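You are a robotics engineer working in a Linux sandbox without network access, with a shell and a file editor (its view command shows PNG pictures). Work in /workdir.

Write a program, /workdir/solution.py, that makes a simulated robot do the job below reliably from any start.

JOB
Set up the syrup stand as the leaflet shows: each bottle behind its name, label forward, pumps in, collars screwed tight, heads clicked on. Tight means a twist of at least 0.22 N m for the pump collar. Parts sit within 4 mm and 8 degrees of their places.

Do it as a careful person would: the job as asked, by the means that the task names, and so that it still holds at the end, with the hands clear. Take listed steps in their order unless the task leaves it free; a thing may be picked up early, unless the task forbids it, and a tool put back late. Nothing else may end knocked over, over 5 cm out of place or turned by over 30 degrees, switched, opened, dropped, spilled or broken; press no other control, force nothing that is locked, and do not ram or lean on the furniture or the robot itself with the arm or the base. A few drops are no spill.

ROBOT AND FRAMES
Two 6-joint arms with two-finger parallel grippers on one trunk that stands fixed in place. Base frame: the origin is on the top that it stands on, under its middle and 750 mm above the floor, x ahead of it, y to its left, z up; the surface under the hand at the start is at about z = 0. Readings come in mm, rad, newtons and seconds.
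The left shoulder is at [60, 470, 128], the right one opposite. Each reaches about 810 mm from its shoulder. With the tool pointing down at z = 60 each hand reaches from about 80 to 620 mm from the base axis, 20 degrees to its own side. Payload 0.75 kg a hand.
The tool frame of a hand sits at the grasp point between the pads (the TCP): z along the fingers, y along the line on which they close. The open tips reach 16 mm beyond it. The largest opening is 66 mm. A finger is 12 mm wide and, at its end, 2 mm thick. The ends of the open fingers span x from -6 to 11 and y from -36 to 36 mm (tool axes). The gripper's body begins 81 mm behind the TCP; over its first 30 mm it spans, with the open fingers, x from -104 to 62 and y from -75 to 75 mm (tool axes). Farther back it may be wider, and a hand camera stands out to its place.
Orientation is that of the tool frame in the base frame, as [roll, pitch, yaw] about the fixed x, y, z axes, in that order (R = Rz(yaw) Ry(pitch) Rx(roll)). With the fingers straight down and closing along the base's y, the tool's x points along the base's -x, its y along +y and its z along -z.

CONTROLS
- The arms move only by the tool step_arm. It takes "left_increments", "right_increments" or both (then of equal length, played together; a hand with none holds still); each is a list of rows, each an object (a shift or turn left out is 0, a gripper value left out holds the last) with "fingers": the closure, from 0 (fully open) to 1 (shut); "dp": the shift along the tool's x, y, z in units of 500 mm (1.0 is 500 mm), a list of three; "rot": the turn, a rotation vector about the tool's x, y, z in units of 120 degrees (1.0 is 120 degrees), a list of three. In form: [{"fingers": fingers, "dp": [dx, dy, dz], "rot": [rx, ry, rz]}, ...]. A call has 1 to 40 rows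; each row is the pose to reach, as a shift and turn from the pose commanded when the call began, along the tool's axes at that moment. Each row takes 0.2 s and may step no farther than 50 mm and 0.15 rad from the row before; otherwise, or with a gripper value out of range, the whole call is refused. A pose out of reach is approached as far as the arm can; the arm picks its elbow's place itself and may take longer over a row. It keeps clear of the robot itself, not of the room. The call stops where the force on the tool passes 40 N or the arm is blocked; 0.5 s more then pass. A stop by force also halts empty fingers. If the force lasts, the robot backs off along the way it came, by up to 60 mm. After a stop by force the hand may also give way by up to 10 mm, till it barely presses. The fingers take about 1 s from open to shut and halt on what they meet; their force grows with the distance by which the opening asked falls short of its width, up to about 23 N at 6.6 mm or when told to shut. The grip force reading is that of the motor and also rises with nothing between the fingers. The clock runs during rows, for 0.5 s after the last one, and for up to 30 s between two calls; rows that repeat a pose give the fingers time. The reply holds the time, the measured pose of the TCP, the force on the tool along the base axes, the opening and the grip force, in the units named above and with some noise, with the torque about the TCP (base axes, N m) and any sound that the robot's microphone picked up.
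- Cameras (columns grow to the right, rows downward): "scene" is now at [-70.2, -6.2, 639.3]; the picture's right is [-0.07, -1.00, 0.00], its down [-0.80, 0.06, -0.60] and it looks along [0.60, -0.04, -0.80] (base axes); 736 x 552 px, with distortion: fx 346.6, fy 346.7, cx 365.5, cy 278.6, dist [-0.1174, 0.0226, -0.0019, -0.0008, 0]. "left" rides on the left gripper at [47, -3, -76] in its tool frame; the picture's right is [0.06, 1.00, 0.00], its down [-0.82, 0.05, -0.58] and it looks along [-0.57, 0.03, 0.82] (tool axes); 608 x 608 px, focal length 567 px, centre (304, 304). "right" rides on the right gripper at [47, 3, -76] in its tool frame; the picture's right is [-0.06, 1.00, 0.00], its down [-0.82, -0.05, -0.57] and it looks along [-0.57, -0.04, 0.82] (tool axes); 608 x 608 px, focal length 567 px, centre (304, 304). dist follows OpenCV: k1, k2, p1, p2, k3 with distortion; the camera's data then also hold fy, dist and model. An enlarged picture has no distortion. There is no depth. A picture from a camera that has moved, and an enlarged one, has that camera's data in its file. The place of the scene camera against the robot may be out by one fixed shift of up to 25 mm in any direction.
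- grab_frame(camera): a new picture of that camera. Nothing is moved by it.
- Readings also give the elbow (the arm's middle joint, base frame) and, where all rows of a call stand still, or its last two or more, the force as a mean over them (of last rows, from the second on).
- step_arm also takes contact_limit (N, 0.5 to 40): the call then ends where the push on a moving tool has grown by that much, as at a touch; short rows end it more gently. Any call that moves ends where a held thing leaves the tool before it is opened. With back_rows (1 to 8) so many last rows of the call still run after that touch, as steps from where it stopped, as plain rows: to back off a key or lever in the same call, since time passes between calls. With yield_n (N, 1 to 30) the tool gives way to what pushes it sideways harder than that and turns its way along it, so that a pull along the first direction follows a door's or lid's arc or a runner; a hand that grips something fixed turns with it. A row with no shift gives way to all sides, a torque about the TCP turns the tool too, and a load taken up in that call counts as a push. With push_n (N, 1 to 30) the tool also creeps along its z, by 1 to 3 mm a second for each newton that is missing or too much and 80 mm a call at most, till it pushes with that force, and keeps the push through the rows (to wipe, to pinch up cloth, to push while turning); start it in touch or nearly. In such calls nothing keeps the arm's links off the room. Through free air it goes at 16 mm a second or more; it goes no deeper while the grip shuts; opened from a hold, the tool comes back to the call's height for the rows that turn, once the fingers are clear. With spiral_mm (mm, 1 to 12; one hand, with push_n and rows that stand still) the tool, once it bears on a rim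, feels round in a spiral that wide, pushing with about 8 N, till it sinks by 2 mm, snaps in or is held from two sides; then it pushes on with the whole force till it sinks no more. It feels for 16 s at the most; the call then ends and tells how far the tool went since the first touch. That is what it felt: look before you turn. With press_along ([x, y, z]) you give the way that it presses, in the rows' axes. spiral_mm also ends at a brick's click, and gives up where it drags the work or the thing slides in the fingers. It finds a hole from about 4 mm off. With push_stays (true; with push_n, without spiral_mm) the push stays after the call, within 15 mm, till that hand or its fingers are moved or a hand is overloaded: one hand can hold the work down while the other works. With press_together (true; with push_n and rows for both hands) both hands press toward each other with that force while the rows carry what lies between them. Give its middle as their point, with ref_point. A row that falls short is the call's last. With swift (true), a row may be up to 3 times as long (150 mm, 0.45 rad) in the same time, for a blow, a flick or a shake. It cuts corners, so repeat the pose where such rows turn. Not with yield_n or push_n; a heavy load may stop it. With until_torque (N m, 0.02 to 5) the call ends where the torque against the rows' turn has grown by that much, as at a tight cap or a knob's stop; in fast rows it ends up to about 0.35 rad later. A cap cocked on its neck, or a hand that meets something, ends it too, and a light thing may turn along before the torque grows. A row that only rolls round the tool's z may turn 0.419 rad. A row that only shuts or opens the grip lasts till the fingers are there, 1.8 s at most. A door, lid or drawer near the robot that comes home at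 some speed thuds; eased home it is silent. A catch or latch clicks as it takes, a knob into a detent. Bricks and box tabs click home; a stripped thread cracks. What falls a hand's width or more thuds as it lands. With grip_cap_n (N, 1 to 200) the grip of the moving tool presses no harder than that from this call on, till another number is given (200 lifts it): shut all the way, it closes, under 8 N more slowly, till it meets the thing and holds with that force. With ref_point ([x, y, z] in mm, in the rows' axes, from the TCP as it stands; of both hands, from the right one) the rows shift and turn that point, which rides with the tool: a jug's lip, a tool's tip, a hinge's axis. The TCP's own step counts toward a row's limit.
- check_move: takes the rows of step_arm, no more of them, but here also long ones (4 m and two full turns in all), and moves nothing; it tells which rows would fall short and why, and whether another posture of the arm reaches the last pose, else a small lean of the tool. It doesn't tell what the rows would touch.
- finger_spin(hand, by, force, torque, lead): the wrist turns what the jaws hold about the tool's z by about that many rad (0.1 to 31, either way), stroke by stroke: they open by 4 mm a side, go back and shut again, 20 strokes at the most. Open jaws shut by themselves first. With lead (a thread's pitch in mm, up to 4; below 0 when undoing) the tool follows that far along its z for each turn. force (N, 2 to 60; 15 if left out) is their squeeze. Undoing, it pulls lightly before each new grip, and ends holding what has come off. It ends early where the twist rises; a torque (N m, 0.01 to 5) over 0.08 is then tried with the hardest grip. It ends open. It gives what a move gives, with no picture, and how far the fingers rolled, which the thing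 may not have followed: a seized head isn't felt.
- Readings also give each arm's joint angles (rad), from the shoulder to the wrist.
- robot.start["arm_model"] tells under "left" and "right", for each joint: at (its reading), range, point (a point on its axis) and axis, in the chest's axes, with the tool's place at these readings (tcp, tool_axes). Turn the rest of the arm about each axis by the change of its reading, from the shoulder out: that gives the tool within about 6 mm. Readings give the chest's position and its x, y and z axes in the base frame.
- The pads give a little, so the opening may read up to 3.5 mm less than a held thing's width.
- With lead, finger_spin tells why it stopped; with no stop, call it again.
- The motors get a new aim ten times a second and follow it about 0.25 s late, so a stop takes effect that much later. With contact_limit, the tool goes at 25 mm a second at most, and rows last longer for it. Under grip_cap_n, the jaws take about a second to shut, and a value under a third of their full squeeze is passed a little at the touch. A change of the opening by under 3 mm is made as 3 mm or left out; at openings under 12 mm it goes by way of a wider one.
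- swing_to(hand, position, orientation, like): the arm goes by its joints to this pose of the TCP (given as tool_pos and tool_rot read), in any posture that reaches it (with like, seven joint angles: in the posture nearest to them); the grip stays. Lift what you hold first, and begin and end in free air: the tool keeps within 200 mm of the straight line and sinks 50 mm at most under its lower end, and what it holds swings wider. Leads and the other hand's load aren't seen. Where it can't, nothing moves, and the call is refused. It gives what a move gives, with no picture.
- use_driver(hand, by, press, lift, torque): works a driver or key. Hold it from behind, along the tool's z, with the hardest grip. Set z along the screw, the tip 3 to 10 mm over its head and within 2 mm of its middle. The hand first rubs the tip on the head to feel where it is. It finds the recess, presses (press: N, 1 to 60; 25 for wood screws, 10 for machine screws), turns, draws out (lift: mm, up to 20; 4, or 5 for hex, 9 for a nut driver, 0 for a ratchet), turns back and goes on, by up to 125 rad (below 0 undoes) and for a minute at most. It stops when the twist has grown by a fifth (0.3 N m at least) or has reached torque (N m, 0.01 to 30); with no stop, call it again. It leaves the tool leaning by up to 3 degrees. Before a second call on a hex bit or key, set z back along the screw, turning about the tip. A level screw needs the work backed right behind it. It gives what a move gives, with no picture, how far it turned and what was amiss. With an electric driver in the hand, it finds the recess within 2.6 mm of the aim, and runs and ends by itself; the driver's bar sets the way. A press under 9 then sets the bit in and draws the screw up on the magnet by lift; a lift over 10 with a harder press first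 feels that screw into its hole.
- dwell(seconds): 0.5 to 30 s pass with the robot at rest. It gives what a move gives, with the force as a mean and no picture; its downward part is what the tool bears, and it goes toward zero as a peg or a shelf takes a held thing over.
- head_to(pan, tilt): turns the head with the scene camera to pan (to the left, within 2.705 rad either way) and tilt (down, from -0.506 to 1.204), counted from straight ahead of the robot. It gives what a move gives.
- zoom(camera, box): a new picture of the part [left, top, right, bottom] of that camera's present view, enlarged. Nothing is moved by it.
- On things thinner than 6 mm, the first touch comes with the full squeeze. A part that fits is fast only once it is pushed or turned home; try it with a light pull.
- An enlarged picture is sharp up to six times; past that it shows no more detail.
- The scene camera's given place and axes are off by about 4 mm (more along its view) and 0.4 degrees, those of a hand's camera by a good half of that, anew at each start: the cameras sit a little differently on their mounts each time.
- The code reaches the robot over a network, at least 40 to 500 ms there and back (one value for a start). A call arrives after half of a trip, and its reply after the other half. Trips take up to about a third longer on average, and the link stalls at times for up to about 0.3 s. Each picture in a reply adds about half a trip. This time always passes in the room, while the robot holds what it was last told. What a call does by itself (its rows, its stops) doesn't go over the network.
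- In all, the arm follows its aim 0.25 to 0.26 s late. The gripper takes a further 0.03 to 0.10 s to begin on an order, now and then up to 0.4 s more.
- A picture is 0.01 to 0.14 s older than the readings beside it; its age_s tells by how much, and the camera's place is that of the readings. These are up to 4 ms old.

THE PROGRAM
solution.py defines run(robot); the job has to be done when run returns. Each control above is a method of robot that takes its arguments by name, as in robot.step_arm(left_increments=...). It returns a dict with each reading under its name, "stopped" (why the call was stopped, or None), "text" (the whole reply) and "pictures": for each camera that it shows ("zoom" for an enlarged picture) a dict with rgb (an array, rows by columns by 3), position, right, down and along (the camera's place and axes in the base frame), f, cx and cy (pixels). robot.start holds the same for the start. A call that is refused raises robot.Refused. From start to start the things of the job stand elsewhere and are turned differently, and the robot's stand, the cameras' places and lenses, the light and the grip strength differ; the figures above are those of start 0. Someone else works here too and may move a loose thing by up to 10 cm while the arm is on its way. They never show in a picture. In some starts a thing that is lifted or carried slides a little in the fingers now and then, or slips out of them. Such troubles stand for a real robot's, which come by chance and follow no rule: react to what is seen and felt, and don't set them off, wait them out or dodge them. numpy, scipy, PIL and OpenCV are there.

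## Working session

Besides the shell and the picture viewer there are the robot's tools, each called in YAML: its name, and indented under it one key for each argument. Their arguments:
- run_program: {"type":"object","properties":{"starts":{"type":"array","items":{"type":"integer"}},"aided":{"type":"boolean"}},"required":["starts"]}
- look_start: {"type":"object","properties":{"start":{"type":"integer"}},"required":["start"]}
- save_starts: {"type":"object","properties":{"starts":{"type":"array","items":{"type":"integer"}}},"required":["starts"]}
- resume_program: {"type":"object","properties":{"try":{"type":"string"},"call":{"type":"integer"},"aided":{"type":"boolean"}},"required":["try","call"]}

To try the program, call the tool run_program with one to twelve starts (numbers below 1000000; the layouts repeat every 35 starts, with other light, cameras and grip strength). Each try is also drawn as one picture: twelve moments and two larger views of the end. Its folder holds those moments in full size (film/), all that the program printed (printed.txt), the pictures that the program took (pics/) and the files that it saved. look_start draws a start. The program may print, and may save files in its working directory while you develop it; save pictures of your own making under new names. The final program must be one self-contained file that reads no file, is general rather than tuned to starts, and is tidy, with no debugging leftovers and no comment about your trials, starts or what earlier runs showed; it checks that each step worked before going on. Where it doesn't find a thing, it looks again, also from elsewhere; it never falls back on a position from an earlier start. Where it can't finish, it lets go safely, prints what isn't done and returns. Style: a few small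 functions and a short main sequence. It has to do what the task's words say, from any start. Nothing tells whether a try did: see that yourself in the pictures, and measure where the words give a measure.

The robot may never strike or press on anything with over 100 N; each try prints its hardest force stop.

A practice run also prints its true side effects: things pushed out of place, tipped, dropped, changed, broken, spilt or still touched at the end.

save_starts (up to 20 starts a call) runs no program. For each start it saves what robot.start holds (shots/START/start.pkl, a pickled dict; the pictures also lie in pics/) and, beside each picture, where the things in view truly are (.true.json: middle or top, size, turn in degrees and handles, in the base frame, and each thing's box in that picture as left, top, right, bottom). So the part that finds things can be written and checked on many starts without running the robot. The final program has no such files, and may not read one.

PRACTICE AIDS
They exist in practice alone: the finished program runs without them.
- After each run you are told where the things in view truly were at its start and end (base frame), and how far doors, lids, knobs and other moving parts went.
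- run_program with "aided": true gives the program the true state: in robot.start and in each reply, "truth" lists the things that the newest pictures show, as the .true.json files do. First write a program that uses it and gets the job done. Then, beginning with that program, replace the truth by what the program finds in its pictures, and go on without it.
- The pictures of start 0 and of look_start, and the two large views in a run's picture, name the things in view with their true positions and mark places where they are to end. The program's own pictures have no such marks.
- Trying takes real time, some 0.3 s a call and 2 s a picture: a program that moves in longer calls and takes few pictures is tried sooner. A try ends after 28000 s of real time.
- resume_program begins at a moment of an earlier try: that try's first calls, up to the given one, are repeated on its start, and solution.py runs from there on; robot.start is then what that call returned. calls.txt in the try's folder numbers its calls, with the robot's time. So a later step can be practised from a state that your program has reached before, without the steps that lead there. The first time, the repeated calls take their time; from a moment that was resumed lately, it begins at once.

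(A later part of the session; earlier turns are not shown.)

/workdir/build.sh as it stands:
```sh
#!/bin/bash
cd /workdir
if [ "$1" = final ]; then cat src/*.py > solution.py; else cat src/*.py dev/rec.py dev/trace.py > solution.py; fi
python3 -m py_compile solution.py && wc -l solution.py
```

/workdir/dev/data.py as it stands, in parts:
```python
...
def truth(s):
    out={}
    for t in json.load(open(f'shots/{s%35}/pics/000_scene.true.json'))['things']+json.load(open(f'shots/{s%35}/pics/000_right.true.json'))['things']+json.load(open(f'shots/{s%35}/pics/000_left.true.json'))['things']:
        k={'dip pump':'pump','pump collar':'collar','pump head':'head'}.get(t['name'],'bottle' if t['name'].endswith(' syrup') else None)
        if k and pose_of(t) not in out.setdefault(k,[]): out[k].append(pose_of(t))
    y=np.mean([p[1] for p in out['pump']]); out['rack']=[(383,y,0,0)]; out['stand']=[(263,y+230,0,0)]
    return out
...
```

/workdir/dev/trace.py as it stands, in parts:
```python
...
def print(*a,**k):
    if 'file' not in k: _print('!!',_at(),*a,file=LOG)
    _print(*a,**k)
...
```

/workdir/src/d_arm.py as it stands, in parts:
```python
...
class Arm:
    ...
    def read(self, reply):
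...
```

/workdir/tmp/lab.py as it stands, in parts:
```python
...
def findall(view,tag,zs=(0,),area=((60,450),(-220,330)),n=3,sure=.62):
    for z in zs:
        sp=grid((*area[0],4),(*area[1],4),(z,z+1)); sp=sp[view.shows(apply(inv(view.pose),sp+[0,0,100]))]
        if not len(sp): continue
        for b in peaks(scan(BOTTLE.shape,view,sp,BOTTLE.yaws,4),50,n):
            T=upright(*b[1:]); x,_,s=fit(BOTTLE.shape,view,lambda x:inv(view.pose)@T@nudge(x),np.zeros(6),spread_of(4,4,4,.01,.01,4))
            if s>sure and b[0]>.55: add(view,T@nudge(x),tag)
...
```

View /workdir/runs/057_start410/film.png

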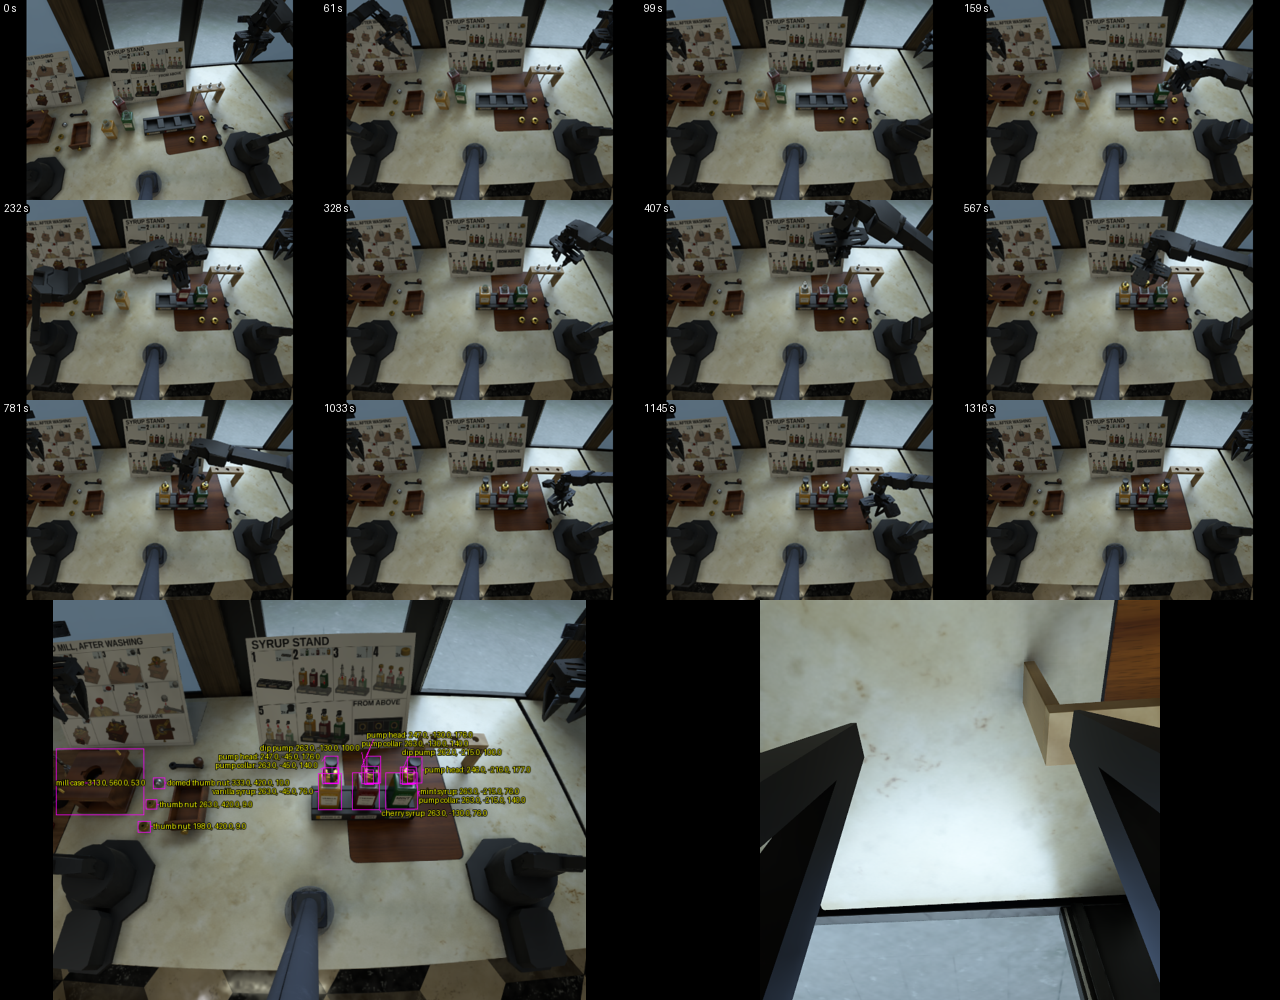

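```bash
cd /workdir && cat runs/057_start410/printed.txt; ls runs/057_start410/pics | wc -l; ls runs/056_start330; tail -3 runs/056_start330/truth.txt | cut -c1-600; grep -n -i "snap" runs/056_start330/*.txt | cut -c1-260 | head; cat dev/trace.py; cat dev/rec.py
```

```text
Trying again: a collar is not where it should be.
Trying again: the fingers met something on their way to a head.
Trying again: the fingers met something on their way to a head.
Trying again: the fingers met something on their way to a head.
422
calls.txt
film
film.png
log.txt
moves.txt
pics
printed.txt
solution.py
state0040.pkl
state0156.pkl
state0208.pkl
state0254.pkl
state0291.pkl
state0331.pkl
state0370.pkl
state0401.pkl
state0437.pkl
state0476.pkl
state0518.pkl
state0561.pkl
state0602.pkl
state0682.pkl
state0717.pkl
state0779.pkl
state0798.pkl
state0817.pkl
truth.txt
817 grab_frame 1544.1 [{'name': 'vanilla syrup', 'centre': [263.0, 55.0, 76.0], 'size': [50.0, 50.0, 132.0], 'yaw': -91.0, 'tilt': 0, 'foot_top_z': [10.0, 142.0]}, {'name': 'dip pump', 'centre': [263.0, -115.0, 100.0], 'size': [26.0, 26.0, 152.0], 'yaw': -91.0, 'tilt': 0, 'foot_top_z': [24.0, 176.0]}, {'name': 'cherry syrup', 'centre': [263.0, -30.0, 76.0], 'size': [50.0, 50.0, 132.0], 'yaw': -92.0, 'tilt': 0, 'foot_top_z': [10.0, 142.0]}, {'name': 'dip pump', 'centre': [263.0, -30.0, 100.0], 'size': [26.0, 26.0, 152.0], 'yaw': 67.0, 'tilt': 0, 'foot_top_z': [24.0, 176.0]}, {'name': 'mint syru
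820 grab_frame 1548.8 [{'name': 'vanilla syrup', 'centre': [263.0, 55.0, 76.0], 'size': [50.0, 50.0, 132.0], 'yaw': -91.0, 'tilt': 0, 'foot_top_z': [10.0, 142.0]}, {'name': 'dip pump', 'centre': [263.0, -115.0, 100.0], 'size': [26.0, 26.0, 152.0], 'yaw': -91.0, 'tilt': 0, 'foot_top_z': [24.0, 176.0]}, {'name': 'cherry syrup', 'centre': [263.0, -30.0, 76.0], 'size': [50.0, 50.0, 132.0], 'yaw': -92.0, 'tilt': 0, 'foot_top_z': [10.0, 142.0]}, {'name': 'dip pump', 'centre': [263.0, -30.0, 100.0], 'size': [26.0, 26.0, 152.0], 'yaw': 67.0, 'tilt': 0, 'foot_top_z': [24.0, 176.0]}, {'name': 'mint syru
834 grab_frame 1567.8 [{'name': 'vanilla syrup', 'centre': [263.0, 55.0, 76.0], 'size': [50.0, 50.0, 132.0], 'yaw': -91.0, 'tilt': 0, 'foot_top_z': [10.0, 142.0]}, {'name': 'dip pump', 'centre': [263.0, -115.0, 100.0], 'size': [26.0, 26.0, 152.0], 'yaw': -91.0, 'tilt': 0, 'foot_top_z': [24.0, 176.0]}, {'name': 'cherry syrup', 'centre': [263.0, -30.0, 76.0], 'size': [50.0, 50.0, 132.0], 'yaw': -92.0, 'tilt': 0, 'foot_top_z': [10.0, 142.0]}, {'name': 'dip pump', 'centre': [263.0, -30.0, 100.0], 'size': [26.0, 26.0, 152.0], 'yaw': 67.0, 'tilt': 0, 'foot_top_z': [24.0, 176.0]}, {'name': 'mint syru
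runs/056_start330/log.txt:569:      [794 step_arm t=1507] heard: snap SNAP ['heard: snap']
runs/056_start330/log.txt:570:     #795 t1508 creep 9 SNAP off [ 0.1 -0.2 17.2] z/F 34.2/3 31.3/3 26.7/2 25.0/4 24.8/7 22.9/14 20.9/23 17.3/23 17.2/11 lat 0.0 0.3 0.5 0.0 0.2
runs/056_start330/log.txt:577:      [813 step_arm t=1539] heard: snap SNAP ['heard: snap']
runs/056_start330/log.txt:578:     #814 t1540 creep 9 SNAP off [ 1.  -0.2 17.4] z/F 35.6/2 31.1/2 25.5/2 23.0/2 22.9/5 23.0/7 22.1/16 18.1/18 17.4/8 lat 0.9 0.8 1.5 0.9 1.0
runs/056_start330/log.txt:585:      [830 step_arm t=1563] heard: snap SNAP ['heard: snap']
runs/056_start330/log.txt:586:     #831 t1564 creep 9 SNAP off [ 0.4 -0.6 17.1] z/F 33.3/0 31.2/1 27.7/1 24.4/1 23.1/4 22.2/14 21.0/21 17.1/27 17.1/9 lat 0.8 0.4 1.1 0.3 0.7


import traceback


_ROBOT=[None]; _N=[0]; PROBE=False; DATA=False; _KINDS=[FALLEN,STAND,RACK,LEAFLET,BOTTLE,PUMP,COLLAR,HEAD,ARM_BASE,MAST]
def _p(T): return '(%.1f %.1f %.1f yaw %.0f lean %.1f)'%(*T[:3,3],yaw_of(T),lean_of(T))
def _t(T): return '(%.1f %.1f %.1f yaw %.0f tilt %.0f)'%(*T[:3,3],yaw_of(T@DOWN),lean_of(T@DOWN))
def _at(): return '#%d t%.0f'%(_ROBOT[0].n,_ROBOT[0].clock)
def _wrap(owner,name,after=None,before=None):
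    f=owner[name] if isinstance(owner,dict) else getattr(owner,name)
    def g(*a,**k):
        st=before(*a,**k) if before else None
        r=f(*a,**k)
        if after: after(r,st,*a,**k)
        return r
    if isinstance(owner,dict): owner[name]=g
    else: setattr(owner,name,g)
def _true(thing,pose):
    tr=_ROBOT[0].truth
    if not tr or _OFF[0] is None: return None
    if isinstance(tr,dict): tr=tr.get('things',[])
    n={'fallen bottle':'syrup','bottle':'syrup','pump':'dip pump','collar':'collar','head':'pump head','stand':'syrup stand','rack':'rack'}.get(thing.kind.name,'?')
    c=apply(pose,{'fallen bottle':(-4,0,24.4),'bottle':(0,0,66),'pump':(0,0,-42),'collar':(0,0,9.5),'head':(16.5,0,10)}.get(thing.kind.name,(0,0,17)))-_OFF[0]
    tr=[t for t in tr if t['name'].endswith(n) and 'centre' in t]
    if not tr: return None
    t=min(tr,key=lambda t:norm(t['centre']-c))
    return dict(t,err=(c-t['centre']),dyaw=wrap(yaw_of(pose)-t['yaw']+90),off=_OFF[0])
_OFF=[None]
def _loc(r,st,cell,view,thing,sig,*a):
    fr=sys._getframe(2); names=[]
    while fr and len(names)<4:
        if fr.f_code.co_name not in ('g','<genexpr>','refit','relocate'): names.append(fr.f_code.co_name)
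        fr=fr.f_back
    who=names[0]
    if who in ('find','find_parts'): return
    D=inv(thing.pose)@r[0]; scene=view.pose[2,3]>500; t=_true(thing,r[0])
    _N[0]+=1; tag='o%03d_%s'%(_N[0],thing.kind.name)
    if DATA: pickle.dump(dict(png=cv2.imencode('.png',view.rgb)[1] if getattr(view,'tag',None) is None else None,same=getattr(view,'tag',None),f=view.f,centre=view.centre,cam=view.pose,fingers=[T for _,T in view.fingers],blockers=[(next((k.name for k in _KINDS if k.shape is s),None),T) for s,T in view.blockers],prior=thing.pose,pose=r[0],sig=sig,who=who,scene=scene,axes=a[0] if a else None,true=t,sup=r[1]),open(tag+'.pkl','wb'))
    if getattr(view,'tag',None) is None: view.tag=tag
    log('   ',_at(),who,'S' if scene else 'H',tag,_p(r[0]),'moved',(r[0]-thing.pose)[:3,3].round(1),np.degrees(rotvec(D)).round(1),'sup %.2f'%r[1],t and 'ERR %s yaw %.0f TILT %s'%(t['err'].round(1),t['dyaw'] if len(thing.kind.yaws)>1 else 0,t.get('tilt')) or '')
_wrap(Eyes,'locate',_loc)
def _off(r,st,c):
    y=min((-30,-80,-130),key=lambda y:abs(y-c.stand.pose[1,3])); _OFF[0]=np.r_[c.stand.pose[:2,3]-(263,y),0]; log('OFF',_OFF[0])
_wrap(Eyes,'find_furniture',_off)
_wrap(Eyes,'track',lambda r,st,c,t:r and log('   SHIFTED',t.kind.name,_p(t.pose)))
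_wrap(Eyes,'find',lambda r,st,c,kind,*a:log(_at(),'FOUND',kind.name,[(_p(t.pose),round(float(t.quality),2),round(t.hue)) for t in r]))
_wrap(Eyes,'read_faces',lambda r,st,c,v,b:log('   faces',{k:round(float(x),2) for k,x in b.faces.items()}))
_wrap(Eyes,'find_furniture',lambda r,st,c:log('stand',_p(c.stand.pose),'sunk',c.sunk))
_wrap(Eyes,'read_plate',lambda r,st,c,v,s:log('   plate',s.y,r))
_wrap(Cell,'travel',lambda r,st,c,arm,T:log('  ',_at(),'travel',arm.name,_t(T)))
_wrap(Cell,'halfway',lambda r,st,c,t,g,*a:log('   halfway',r[0],r[1] is not None and _p(r[1])))
_wrap(Cell,'calibrate',lambda r,st,c,arm:log('CAL',arm.name,arm.error))
_G=globals()
_wrap(_G,'fit',lambda r,st,shape,view,f,x0,*a,**k:len(x0)==18 and log('    cal sup %.2f'%r[2],r[0][:6],r[0][12:15]))
_wrap(_G,'pick',lambda arm,st,c,t,g:log('  ',_at(),'PICKED',t.kind.name,arm.name,'open',arm.opening,'grip pt',apply(arm.held,[0,0,t.kind.grip]).round(1)),lambda c,t,g:log('  ',_at(),'PICK',t.kind.name,_p(t.pose),'cost %.0f'%c.plan(t,t.pose,g)[0]))
_B=[]
_wrap(Arm,'play',lambda r,st,arm,*a,**k:_B.append((arm.tool()[:3,3],arm.bears)))
_wrap(Arm,'creep',lambda r,st,arm,T,*a:log('    ',_at(),'creep',len(_B),'SNAP' if r else '','off',(arm.tool()-T)[:3,3].round(1),'z/F',' '.join('%.1f/%.0f'%(p[2]-T[2,3],b) for p,b in _B[-9:]),'lat',' '.join('%.1f'%norm((p-T[:3,3])[:2]) for p,b in _B[-5:])),lambda *a:_B.clear())
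_wrap(Arm,'settle',lambda r,st,arm,T,*a:log('    ',_at(),'settle',_ROBOT[0].n-st,(arm.tool()-T)[:3,3].round(1)),lambda *a:_ROBOT[0].n)
_wrap(Arm,'roll',lambda r,st,arm,by,**k:log('    ',_at(),'roll %.2f/%.2f twist %.2f z %.1f'%(arm.q[5]-st,by,arm.twist,arm.tool()[2,3])),lambda arm,*a,**k:arm.q[5])
def _state(c):
    ix=c.things.index
    return dict(arms=[(a.shoulder,a.error,a.spread,a.way,a.mount,a.friction) for a in c.arms],things=[(t.kind.name,t.pose,t.quality,t.hue,t.faces) for t in c.things],
        slots=[(s.y,0,[ix(t) for t in s.parts],s.done) for s in c.slots],sunk=c.sunk,stand=ix(c.stand),rack=ix(c.rack),off=_OFF[0],scene=(c.scene.f,c.scene.centre,c.scene.pose,c.scene.rgb.shape))
def _step(k):
    def before(c,slot):
        log('==',_at(),k,slot.y); pickle.dump(_state(c),open('state%04d.pkl'%_ROBOT[0].n,'wb'))
    def after(r,st,c,slot):
        if PROBE: c.locate(c.close_up(slot.parts[-1]),slot.parts[-1],(2,2,3,FIXED,FIXED,6))
    _wrap(STEPS,k,after,before)
for _k in STEPS: _step(_k)
_print=print
def print(*a,**k):
    if 'file' not in k: _print('!!',_at(),*a,file=LOG)
    _print(*a,**k)
_wrap(_G,'gauge',lambda r,st,c,arm:PROBE and arm.load.kind is PUMP and c.locate(c.close_up(arm.load),arm.load,(2,2,2,1.5,1.5,1)))
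import sys
_run=run
def run(robot):
    _ROBOT[0]=Rec(robot)
    try: _run(_ROBOT[0])
    except Exception as e:
        log(traceback.format_exc()); print('CRASH',repr(e)[:200])
    import resource; log('END',_at(),'RSS',resource.getrusage(0).ru_maxrss//1024,'cpu',round(time.process_time()))


import pickle, time, re
np.set_printoptions(suppress=True, linewidth=200, precision=2)
LOG = open('log.txt', 'w', buffering=1)
CALLS = open('moves.txt', 'w', buffering=1)
TRUTH = open('truth.txt', 'w', buffering=1)
def log(*a):
    print(*[np.round(x, 2) if isinstance(x, (float, np.floating)) else x for x in a], file=LOG)
class Rec:
    """dev: records all calls"""
    def __init__(s, robot):
        s.robot, s.start, s.Refused = robot, robot.start, robot.Refused
        s.last = None; s.n = 0; s.clock = 0; s.truth = robot.start.get('truth')
    def __getattr__(s, name):
        def call(**kw):
            s.n += 1
            r = getattr(s.robot, name)(**kw)
            s.last = r; s.clock = r.get('clock', s.clock)
            if r.get('truth') and r.get('pictures'):
                s.truth = r['truth']
                print(s.n, name, s.clock, repr(s.truth), file=TRUTH)
            if 'left_tool_pos' in r:
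                for h in ('left','right'):
                    if h+'_increments' in kw: print(s.n,name,h,len(kw[h+'_increments']),r[h+'_tool_pos'],r[h+'_ft_force'],r[h+'_moment'],r[h+'_opening'],r[h+'_gripper_force'],r['stopped'] or '',file=CALLS)
            extra = [l for l in r['text'].split('\n') if l and not l.startswith(('left_', 'right_', 'chest', 'head pan', 'clock', 'left joints', 'right joints', 'stops so far', 'taken', 'truth')) and 'of its own' not in l]
            if extra and name != 'check_move': log('      [%d %s t=%.0f]' % (s.n, name, s.clock), ' | '.join(extra).replace('the force on the tool changed by as much as was asked','CONTACT').split('; the commanded')[0][:160], 'SNAP' if 'snap' in r['text'] else '', re.findall('heard.*', r['text']) or '')
            return r
        return call
def overlay(v, items, s=1.5, im=None):
    if im is None: im = cv2.resize((255*(v.rgb/255.)**.6).astype(np.uint8), None, fx=s, fy=s, interpolation=cv2.INTER_CUBIC)
    for n, (shape, M) in enumerate(items):
        Q = apply(M, shape.points[shape.outline(inv(M)[:3, 3])])
        for a, b in v.pixels(Q[v.shows(Q)]):
            cv2.circle(im, (int(round(((a+.5)*s-.5)*16)), int(round(((b+.5)*s-.5)*16))), 10, [(255,255,0),(0,255,255),(255,0,255)][n % 3], -1, cv2.LINE_AA, 4)
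    return im
```

```bash
cd /workdir && ls runs/057_start410/pics | tail -70 | tr '\n' ' '; awk '$1>640' runs/057_start410/calls.txt | awk '{printf "%s:%s:%s ", $1,$2,substr($4,1,4)}'
```

```text
684_zoom.json 684_zoom.png 687_right.json 687_right.png 693_right.json 693_right.png 696_right.json 696_right.png 698_right.json 698_right.png 701_right.json 701_right.png 709_right.json 709_right.png 716_right.json 716_right.png 721_right.json 721_right.png 726_right.json 726_right.png 728_zoom.json 728_zoom.png 729_right.json 729_right.png 732_right.json 732_right.png 742_right.json 742_right.png 746_right.json 746_right.png 749_right.json 749_right.png 755_right.json 755_right.png 759_right.json 759_right.png 762_right.json 762_right.png 765_right.json 765_right.png 773_right.json 773_right.png 780_right.json 780_right.png 786_right.json 786_right.png 791_right.json 791_right.png 794_zoom.json 794_zoom.png 795_right.json 795_right.png 798_right.json 798_right.png 806_right.json 806_right.png 810_right.json 810_right.png 813_right.json 813_right.png 828_right.json 828_right.png 832_right.json 832_right.png 846_right.json 846_right.png 849_right.json 849_right.png 863_right.json 863_right.png 641:1029.0:step 642:1030.2:step 643:1031.4:step 644:1032.6:step 645:1032.6:grab 646:1034.5:step 647:1036.2:step 648:1036.3:grab 649:1048.2:step 650:1048.3:grab 651:1050.0:step 652:1051.8:step 653:1051.9:grab 654:1053.7:step 655:1054.7:step 656:1055.7:step 657:1056.6:step 658:1057.6:step 659:1058.6:step 660:1059.6:step 661:1059.7:grab 662:1062.2:step 663:1063.6:step 664:1065.6:step 665:1067.0:step 666:1074.2:step 667:1081.2:step 668:1081.2:grab 669:1083.3:step 670:1084.5:step 671:1085.7:step 672:1086.9:step 673:1087.0:grab 674:1088.5:step 675:1090.0:step 676:1091.8:step 677:1091.9:grab 678:1097.1:step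 679:1097.2:zoom 680:1097.7:grab 681:1100.0:step 682:1101.8:step 683:1101.9:grab 684:1103.8:step 685:1104.8:step 686:1105.8:step 687:1106.7:step 688:1107.7:step 689:1108.7:step 690:1109.7:step 691:1110.7:step 692:1111.7:step 693:1111.8:grab 694:1114.3:step 695:1115.7:step 696:1117.7:step 697:1117.8:grab 698:1135.2:step 699:1142.5:step 700:1142.6:grab 701:1144.7:step 702:1145.9:step 703:1147.1:step 704:1148.3:step 705:1148.3:grab 706:1149.8:step 707:1151.4:step 708:1153.2:step 709:1153.3:grab 710:1167.8:step 711:1172.4:step 712:1172.5:grab 713:1174.1:step 714:1175.8:step 715:1175.9:grab 716:1177.5:step 717:1178.5:step 718:1179.5:step 719:1180.5:step 720:1181.6:step 721:1182.6:step 722:1183.6:step 723:1183.7:grab 724:1186.1:step 725:1187.5:step 726:1189.5:step 727:1190.9:step 728:1196.9:step 729:1202.7:step 730:1202.8:grab 731:1204.8:step 732:1206.0:step 733:1207.2:step 734:1208.4:step 735:1208.5:grab 736:1209.8:step 737:1210.8:step 738:1212.4:step 739:1214.2:step 740:1214.3:grab 741:1220.4:step 742:1225.8:step 743:1225.8:zoom 744:1226.3:grab 745:1228.2:step 746:1230.0:step 747:1230.1:grab 748:1231.8:step 749:1232.8:step 750:1233.8:step 751:1234.8:step 752:1235.7:step 753:1236.7:step 754:1237.8:step 755:1237.8:grab 756:1239.9:step 757:1241.7:step 758:1243.7:step 759:1243.8:grab 760:1245.7:step 761:1250.4:step 762:1250.5:grab 763:1252.8:step 764:1254.0:step 765:1255.0:step 766:1256.0:step 767:1257.0:step 768:1258.0:step 769:1259.0:step 770:1260.2:step 771:1261.2:step 772:1262.4:step 773:1263.6:step 774:1264.8:step 775:1266.5:step 776:1268.8:step 777:1268.9:grab 778:1270.4:step 779:1273.0:step 780:1273.1:grab 781:1275.5:step 782:1276.7:step 783:1277.7:step 784:1278.7:step 785:1279.7:step 786:1280.7:step 787:1281.7:step 788:1282.7:step 789:1283.7:step 790:1284.9:step 791:1285.8:step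 792:1287.7:step 793:1289.7:step 794:1289.8:grab 795:1291.3:step 796:1294.0:step 797:1294.0:grab 798:1296.6:step 799:1298.0:step 800:1299.0:step 801:1300.0:step 802:1301.0:step 803:1302.0:step 804:1303.0:step 805:1304.0:step 806:1304.9:step 807:1306.1:step 808:1307.1:step 809:1308.9:step 810:1311.2:step 811:1311.3:grab 812:1315.9:step 
```

```bash
cd /workdir && python3 - <<'E'
import glob,ast,collections,re
C=collections.Counter()
for d in sorted(glob.glob('runs/0[45]*_start*')):
    try: L=open(d+'/truth.txt').read().strip().split('\n'); log=open(d+'/log.txt').read()
    except: continue
    if not L or not L[-1] or 'END' not in log: continue
    tr=ast.literal_eval(L[-1].split(' ',3)[3])
    if isinstance(tr,dict): continue
    hs=[(t['centre'][2],tuple(t['foot_top_z']),t['tilt']) for t in tr if t['name']=='pump head']
    ns=len(re.findall(r'creep \d+ SNAP',log))
    for h in hs: C[(h,ns>=3)]+=1
    if any(h[0]==177 for h in hs): print(d,hs,ns)
for k,v in sorted(C.items()): print(k,v)
E
grep -h "creep.*SNAP" runs/056*/log.txt | sed 's/.*off/off/' | cut -c1-100 | head -40
```

```text
((9.0, (-10.0, 28.0), 85), False) 1
((10.0, (-1.0, 20.0), 1), False) 1
((10.0, (0.0, 20.0), 0), False) 26
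((51.0, (41.0, 61.0), 1), False) 1
((168.0, (153.0, 184.0), 24), False) 1
((176.0, (165.0, 186.0), 1), True) 3
((176.0, (166.0, 186.0), 0), True) 59
((176.0, (166.0, 186.0), 1), True) 14
((176.0, (166.0, 187.0), 1), True) 2
((181.0, (170.0, 192.0), 2), False) 1
((181.0, (171.0, 191.0), 0), False) 1
((181.0, (171.0, 192.0), 1), False) 2
((182.0, (171.0, 192.0), 1), False) 3
((182.0, (171.0, 193.0), 2), False) 1
((182.0, (172.0, 192.0), 0), False) 5
((183.0, (173.0, 193.0), 0), False) 1
((183.0, (173.0, 193.0), 1), False) 1
off [ 0.9  0.2 16.8] z/F 31.6/3 27.5/3 25.6/-1 23.9/5 23.8/8 21.5/16 20.7/20 16.8/29 16.8/12 lat 1.4
off [ 0.3 -0.5 16. ] z/F 34.0/2 29.5/2 25.1/1 23.7/2 22.0/2 21.4/13 20.2/18 16.1/17 16.0/9 lat 0.8 0
off [-0.7 -0.9 16.3] z/F 34.2/2 32.3/1 26.9/1 22.3/3 21.8/9 21.6/9 20.4/20 16.0/24 16.3/-2 lat 0.1 0
off [ 0.6  0.3 18.1] z/F 32.8/2 29.6/-2 26.8/3 25.1/4 24.9/6 24.5/9 22.5/16 18.1/25 18.1/10 lat 0.7 
off [ 1.1  0.3 15.9] z/F 32.8/1 31.1/1 26.9/1 23.7/2 22.2/5 21.9/9 20.0/20 15.9/25 15.9/8 lat 1.1 0.
off [ 0.9  1.2 15.9] z/F 35.5/2 31.3/1 26.0/2 22.9/1 21.9/-0 20.9/12 19.8/21 15.9/28 15.9/6 lat 0.8 
off [ 0.1 -0.2 17.2] z/F 34.2/3 31.3/3 26.7/2 25.0/4 24.8/7 22.9/14 20.9/23 17.3/23 17.2/11 lat 0.0 
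off [ 1.  -0.2 17.4] z/F 35.6/2 31.1/2 25.5/2 23.0/2 22.9/5 23.0/7 22.1/16 18.1/18 17.4/8 lat 0.9 0.
off [ 0.4 -0.6 17.1] z/F 33.3/0 31.2/1 27.7/1 24.4/1 23.1/4 22.2/14 21.0/21 17.1/27 17.1/9 lat 0.8 0
off [-0.  -0.3 16.2] z/F 32.3/1 32.0/2 24.6/3 23.2/2 21.7/5 21.5/14 20.6/17 16.2/22 16.2/9 lat 0.1 0
off [ 0.5 -0.2 15.8] z/F 31.2/1 27.1/1 23.9/1 23.3/1 21.4/6 20.9/11 19.8/20 15.8/24 15.8/12 lat 1.0 
off [-0.2  0.6 16.1] z/F 33.9/1 29.8/0 26.6/-1 23.4/3 22.5/8 21.4/15 20.3/17 15.8/20 16.1/11 lat 1.0
off [-0.1 -1.5 16.6] z/F 31.2/3 28.6/1 26.7/2 24.5/2 22.5/6 22.3/8 21.0/15 16.4/21 16.6/15 lat 0.5 0
off [ 0.1  1.  16.3] z/F 32.1/-1 30.1/1 25.7/0 21.9/-0 21.9/3 21.8/5 20.8/16 16.2/23 16.3/8 lat 1.1 
off [-0.1  0.7 16. ] z/F 32.3/2 29.9/3 25.4/1 23.3/2 21.6/7 21.4/11 20.1/18 15.8/22 16.0/7 lat 0.6 0
off [-0.4 -1.  15.8] z/F 35.2/4 30.9/2 27.9/3 23.5/2 21.9/4 21.4/12 20.2/17 15.8/20 15.8/6 lat 0.9 0
off [ 1.2  0.3 16.9] z/F 36.9/0 31.8/4 25.0/2 24.8/3 24.8/4 23.9/8 21.7/16 16.8/21 16.9/7 lat 0.9 0.
off [ 0.8  0.1 16.9] z/F 32.8/3 32.6/1 28.0/2 23.6/3 21.8/8 21.8/14 21.4/19 16.9/23 16.9/8 lat 0.9 0
off [-0.4 -0.8 16. ] z/F 27.1/1 25.0/2 22.7/2 21.5/3 21.4/2 20.9/9 19.8/20 15.9/26 16.0/10 lat 0.7 0
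off [ 1.3 -0.  15.7] z/F 30.0/1 26.6/2 22.9/2 20.4/2 20.4/12 20.4/15 17.5/17 15.9/28 15.7/11 lat 1.1
off [-1.1 -2.5 16.1] z/F 33.7/1 29.5/3 26.4/3 23.1/8 21.4/12 21.0/15 19.8/21 15.9/27 16.1/-3 lat 0.6
off [-0.4 -0.7 15.6] z/F 28.7/2 27.8/3 23.7/2 22.5/4 22.5/5 22.5/6 19.9/16 15.8/19 15.6/13 lat 0.8 1
off [ 1.7  0.2 16.1] z/F 31.6/3 30.8/2 28.6/2 23.4/1 22.4/3 22.4/9 20.3/16 16.1/20 16.1/6 lat 1.7 1.
off [-0.1 -0.9 16.2] z/F 34.8/1 30.7/2 28.1/1 22.6/4 22.5/10 20.7/16 20.1/20 15.9/26 16.2/-1 lat 0.5
off [ 0.8  0.3 16.6] z/F 33.6/1 31.2/3 25.1/3 24.2/2 22.8/5 22.7/8 21.6/14 16.6/16 16.6/8 lat 0.5 0.
off [ 0.6  0.9 16.6] z/F 32.1/2 29.4/1 27.4/1 24.9/3 22.2/11 21.8/9 20.7/16 16.7/22 16.6/10 lat 0.9 
off [-1.9 -1.8 17.6] z/F 34.2/4 29.3/3 25.7/2 23.4/8 22.7/10 21.7/15 21.0/19 16.7/27 17.6/-3 lat 0.9
off [ 0.5  0.5 14.8] z/F 30.6/3 26.5/2 24.2/3 21.0/-1 20.6/3 20.4/11 19.2/19 14.8/20 14.8/8 lat 1.0 
off [ 0.9  0.8 16.3] z/F 32.1/1 29.9/0 29.6/1 22.9/2 22.0/5 22.1/7 21.0/19 16.4/22 16.3/9 lat 0.6 0.
off [-0.6  0.4 16.3] z/F 33.1/3 29.6/2 27.7/1 25.5/2 22.0/5 21.0/16 16.4/16 16.3/6 lat 0.4 0.6 1.0 0
off [-0.1 -0.8 18.6] z/F 34.8/1 33.8/1 31.9/2 28.0/1 24.5/2 24.1/8 22.6/16 18.5/18 18.6/10 lat 0.6 0
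off [ 0.2  0.2 17.4] z/F 34.0/3 31.1/3 25.8/2 23.2/2 22.9/5 22.9/7 21.8/14 17.4/21 17.4/11 lat 0.4 0
off [-0.3  0.4 17.1] z/F 34.7/2 33.2/2 26.2/4 23.2/5 22.8/12 22.1/17 20.9/22 17.1/28 17.1/9 lat 0.9 
off [-0.8 -0.2 15.5] z/F 28.7/3 26.7/2 25.2/3 21.7/4 21.6/-1 21.4/9 19.6/16 15.4/22 15.5/11 lat 0.8 
off [-0.3  0.9 17.6] z/F 32.4/1 29.7/1 26.7/1 25.4/2 23.0/4 22.8/12 21.8/18 17.5/26 17.6/10 lat 0.3 
off [-0.1  1.1 17.8] z/F 32.8/1 30.3/1 26.9/3 23.3/5 22.9/9 22.1/18 17.8/19 17.8/6 lat 0.8 0.9 1.4 0
```

```bash
cd /workdir && cp solution.py old/solution_final1.py && md5sum solution.py && ./build.sh
```

```text
b92f01d1000feea13489da46a884fe0f  solution.py
1563 solution.py
```

run_program:
  starts: [410,407]
  aided: true

```text
start 410: the program ran to its end; ended at 1439 s after 852 calls; force stops 0; side effects: none; picture: runs/058_start410/film.png
truly, at the start (base frame, mm): vanilla syrup middle [247.0, 154.0, 66.0], turned -94.0 degrees; dip pump middle [383.0, -305.0, 82.0], turned -90.0 degrees; cherry syrup middle [373.0, 107.0, 66.0], turned 34.0 degrees; dip pump middle [383.0, -360.0, 82.0], turned -90.0 degrees; mint syrup middle [282.0, 67.0, 66.0], turned -96.0 degrees; dip pump middle [383.0, -415.0, 82.0], turned -90.0 degrees; pump collar middle [163.0, -223.0, 10.0], turned -84.0 degrees; pump head middle [138.0, -353.0, 10.0], turned -101.0 degrees; pump collar middle [157.0, -286.0, 10.0], turned -113.0 degrees; pump head middle [194.0, -431.0, 10.0], turned -22.0 degrees; pump collar middle [271.0, -306.0, 10.0], turned -107.0 degrees; pump head middle [261.0, -368.0, 10.0], turned 88.0 degrees; mill case middle [313.0, 560.0, 53.0], turned -90.0 degrees; thumb nut middle [263.0, 420.0, 9.0], turned -90.0 degrees; domed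 thumb nut middle [333.0, 420.0, 10.0], turned -90.0 degrees; thumb nut middle [198.0, 420.0, 9.0], turned -90.0 degrees
truly, at the end (base frame, mm): vanilla syrup middle [264.0, -44.0, 76.0], turned -90.0 degrees; dip pump middle [263.0, -215.0, 100.0], turned -72.0 degrees; cherry syrup middle [263.0, -130.0, 76.0], turned -92.0 degrees; dip pump middle [263.0, -130.0, 100.0], turned 17.0 degrees; mint syrup middle [263.0, -215.0, 76.0], turned -92.0 degrees; dip pump middle [264.0, -45.0, 100.0], turned 40.0 degrees; pump collar middle [263.0, -130.0, 140.0], turned -91.0 degrees; pump head middle [246.0, -215.0, 177.0], turned -90.0 degrees; pump collar middle [264.0, -44.0, 140.0], turned -122.0 degrees; pump head middle [247.0, -130.0, 176.0], turned -90.0 degrees; pump collar middle [263.0, -215.0, 140.0], turned -121.0 degrees; pump head middle [247.0, -45.0, 176.0], turned -90.0 degrees; mill case middle [313.0, 560.0, 53.0], turned -90.0 degrees; domed thumb nut middle [333.0, 420.0, 10.0], turned -90.0 degrees; thumb nut middle [263.0, 420.0, 9.0], turned -90.0 degrees; thumb nut middle [198.0, 420.0, 9.0], turned -90.0 degrees
Trying again: a head is not where it should be.
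Trying again: the fingers met something on their way to a head.
Trying again: the fingers met something on their way to a head.
Trying again: the fingers met something on their way to a head.

start 407: the program ran to its end; ended at 1235 s after 778 calls; force stops 0; side effects: none; picture: runs/058_start407/film.png
truly, at the start (base frame, mm): vanilla syrup middle [343.0, 177.0, 66.0], turned -123.0 degrees; dip pump middle [383.0, -255.0, 82.0], turned -90.0 degrees; cherry syrup middle [391.0, 93.0, 66.0], turned -83.0 degrees; dip pump middle [383.0, -310.0, 82.0], turned -90.0 degrees; mint syrup middle [151.0, 129.0, 66.0], turned -73.0 degrees; dip pump middle [383.0, -365.0, 82.0], turned -90.0 degrees; pump collar middle [102.0, -218.0, 10.0], turned -121.0 degrees; pump head middle [180.0, -391.0, 10.0], turned -29.0 degrees; pump collar middle [251.0, -275.0, 10.0], turned -95.0 degrees; pump head middle [274.0, -356.0, 10.0], turned -3.0 degrees; pump collar middle [315.0, -288.0, 10.0], turned -84.0 degrees; pump head middle [338.0, -380.0, 10.0], turned -6.0 degrees; crank middle [391.0, 401.0, 19.0], turned -93.0 degrees; domed thumb nut middle [333.0, 470.0, 10.0], turned -90.0 degrees; mill case middle [313.0, 610.0, 53.0], turned -90.0 degrees; mill leaflet middle [567.0, 610.0, 133.0], turned -90.0 degrees
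truly, at the end (base frame, mm): vanilla syrup middle [263.0, 5.0, 76.0], turned -92.0 degrees; dip pump middle [263.0, 5.0, 100.0], turned -93.0 degrees; cherry syrup middle [263.0, -80.0, 76.0], turned -91.0 degrees; dip pump middle [263.0, -165.0, 100.0], turned -60.0 degrees; mint syrup middle [263.0, -165.0, 76.0], turned -91.0 degrees; dip pump middle [263.0, -80.0, 100.0], turned 107.0 degrees; pump collar middle [263.0, 5.0, 140.0], turned 133.0 degrees; pump head middle [246.0, -80.0, 176.0], turned -90.0 degrees; pump collar middle [263.0, -80.0, 140.0], turned -164.0 degrees; pump head middle [247.0, 5.0, 176.0], turned -90.0 degrees; pump collar middle [263.0, -165.0, 140.0], turned -95.0 degrees; pump head middle [247.0, -165.0, 176.0], turned -90.0 degrees; domed thumb nut middle [333.0, 470.0, 10.0], turned -90.0 degrees; thumb nut middle [263.0, 470.0, 9.0], turned -90.0 degrees; mill case middle [313.0, 610.0, 53.0], turned -90.0 degrees; crank middle [391.0, 401.0, 19.0], turned -93.0 degrees
```

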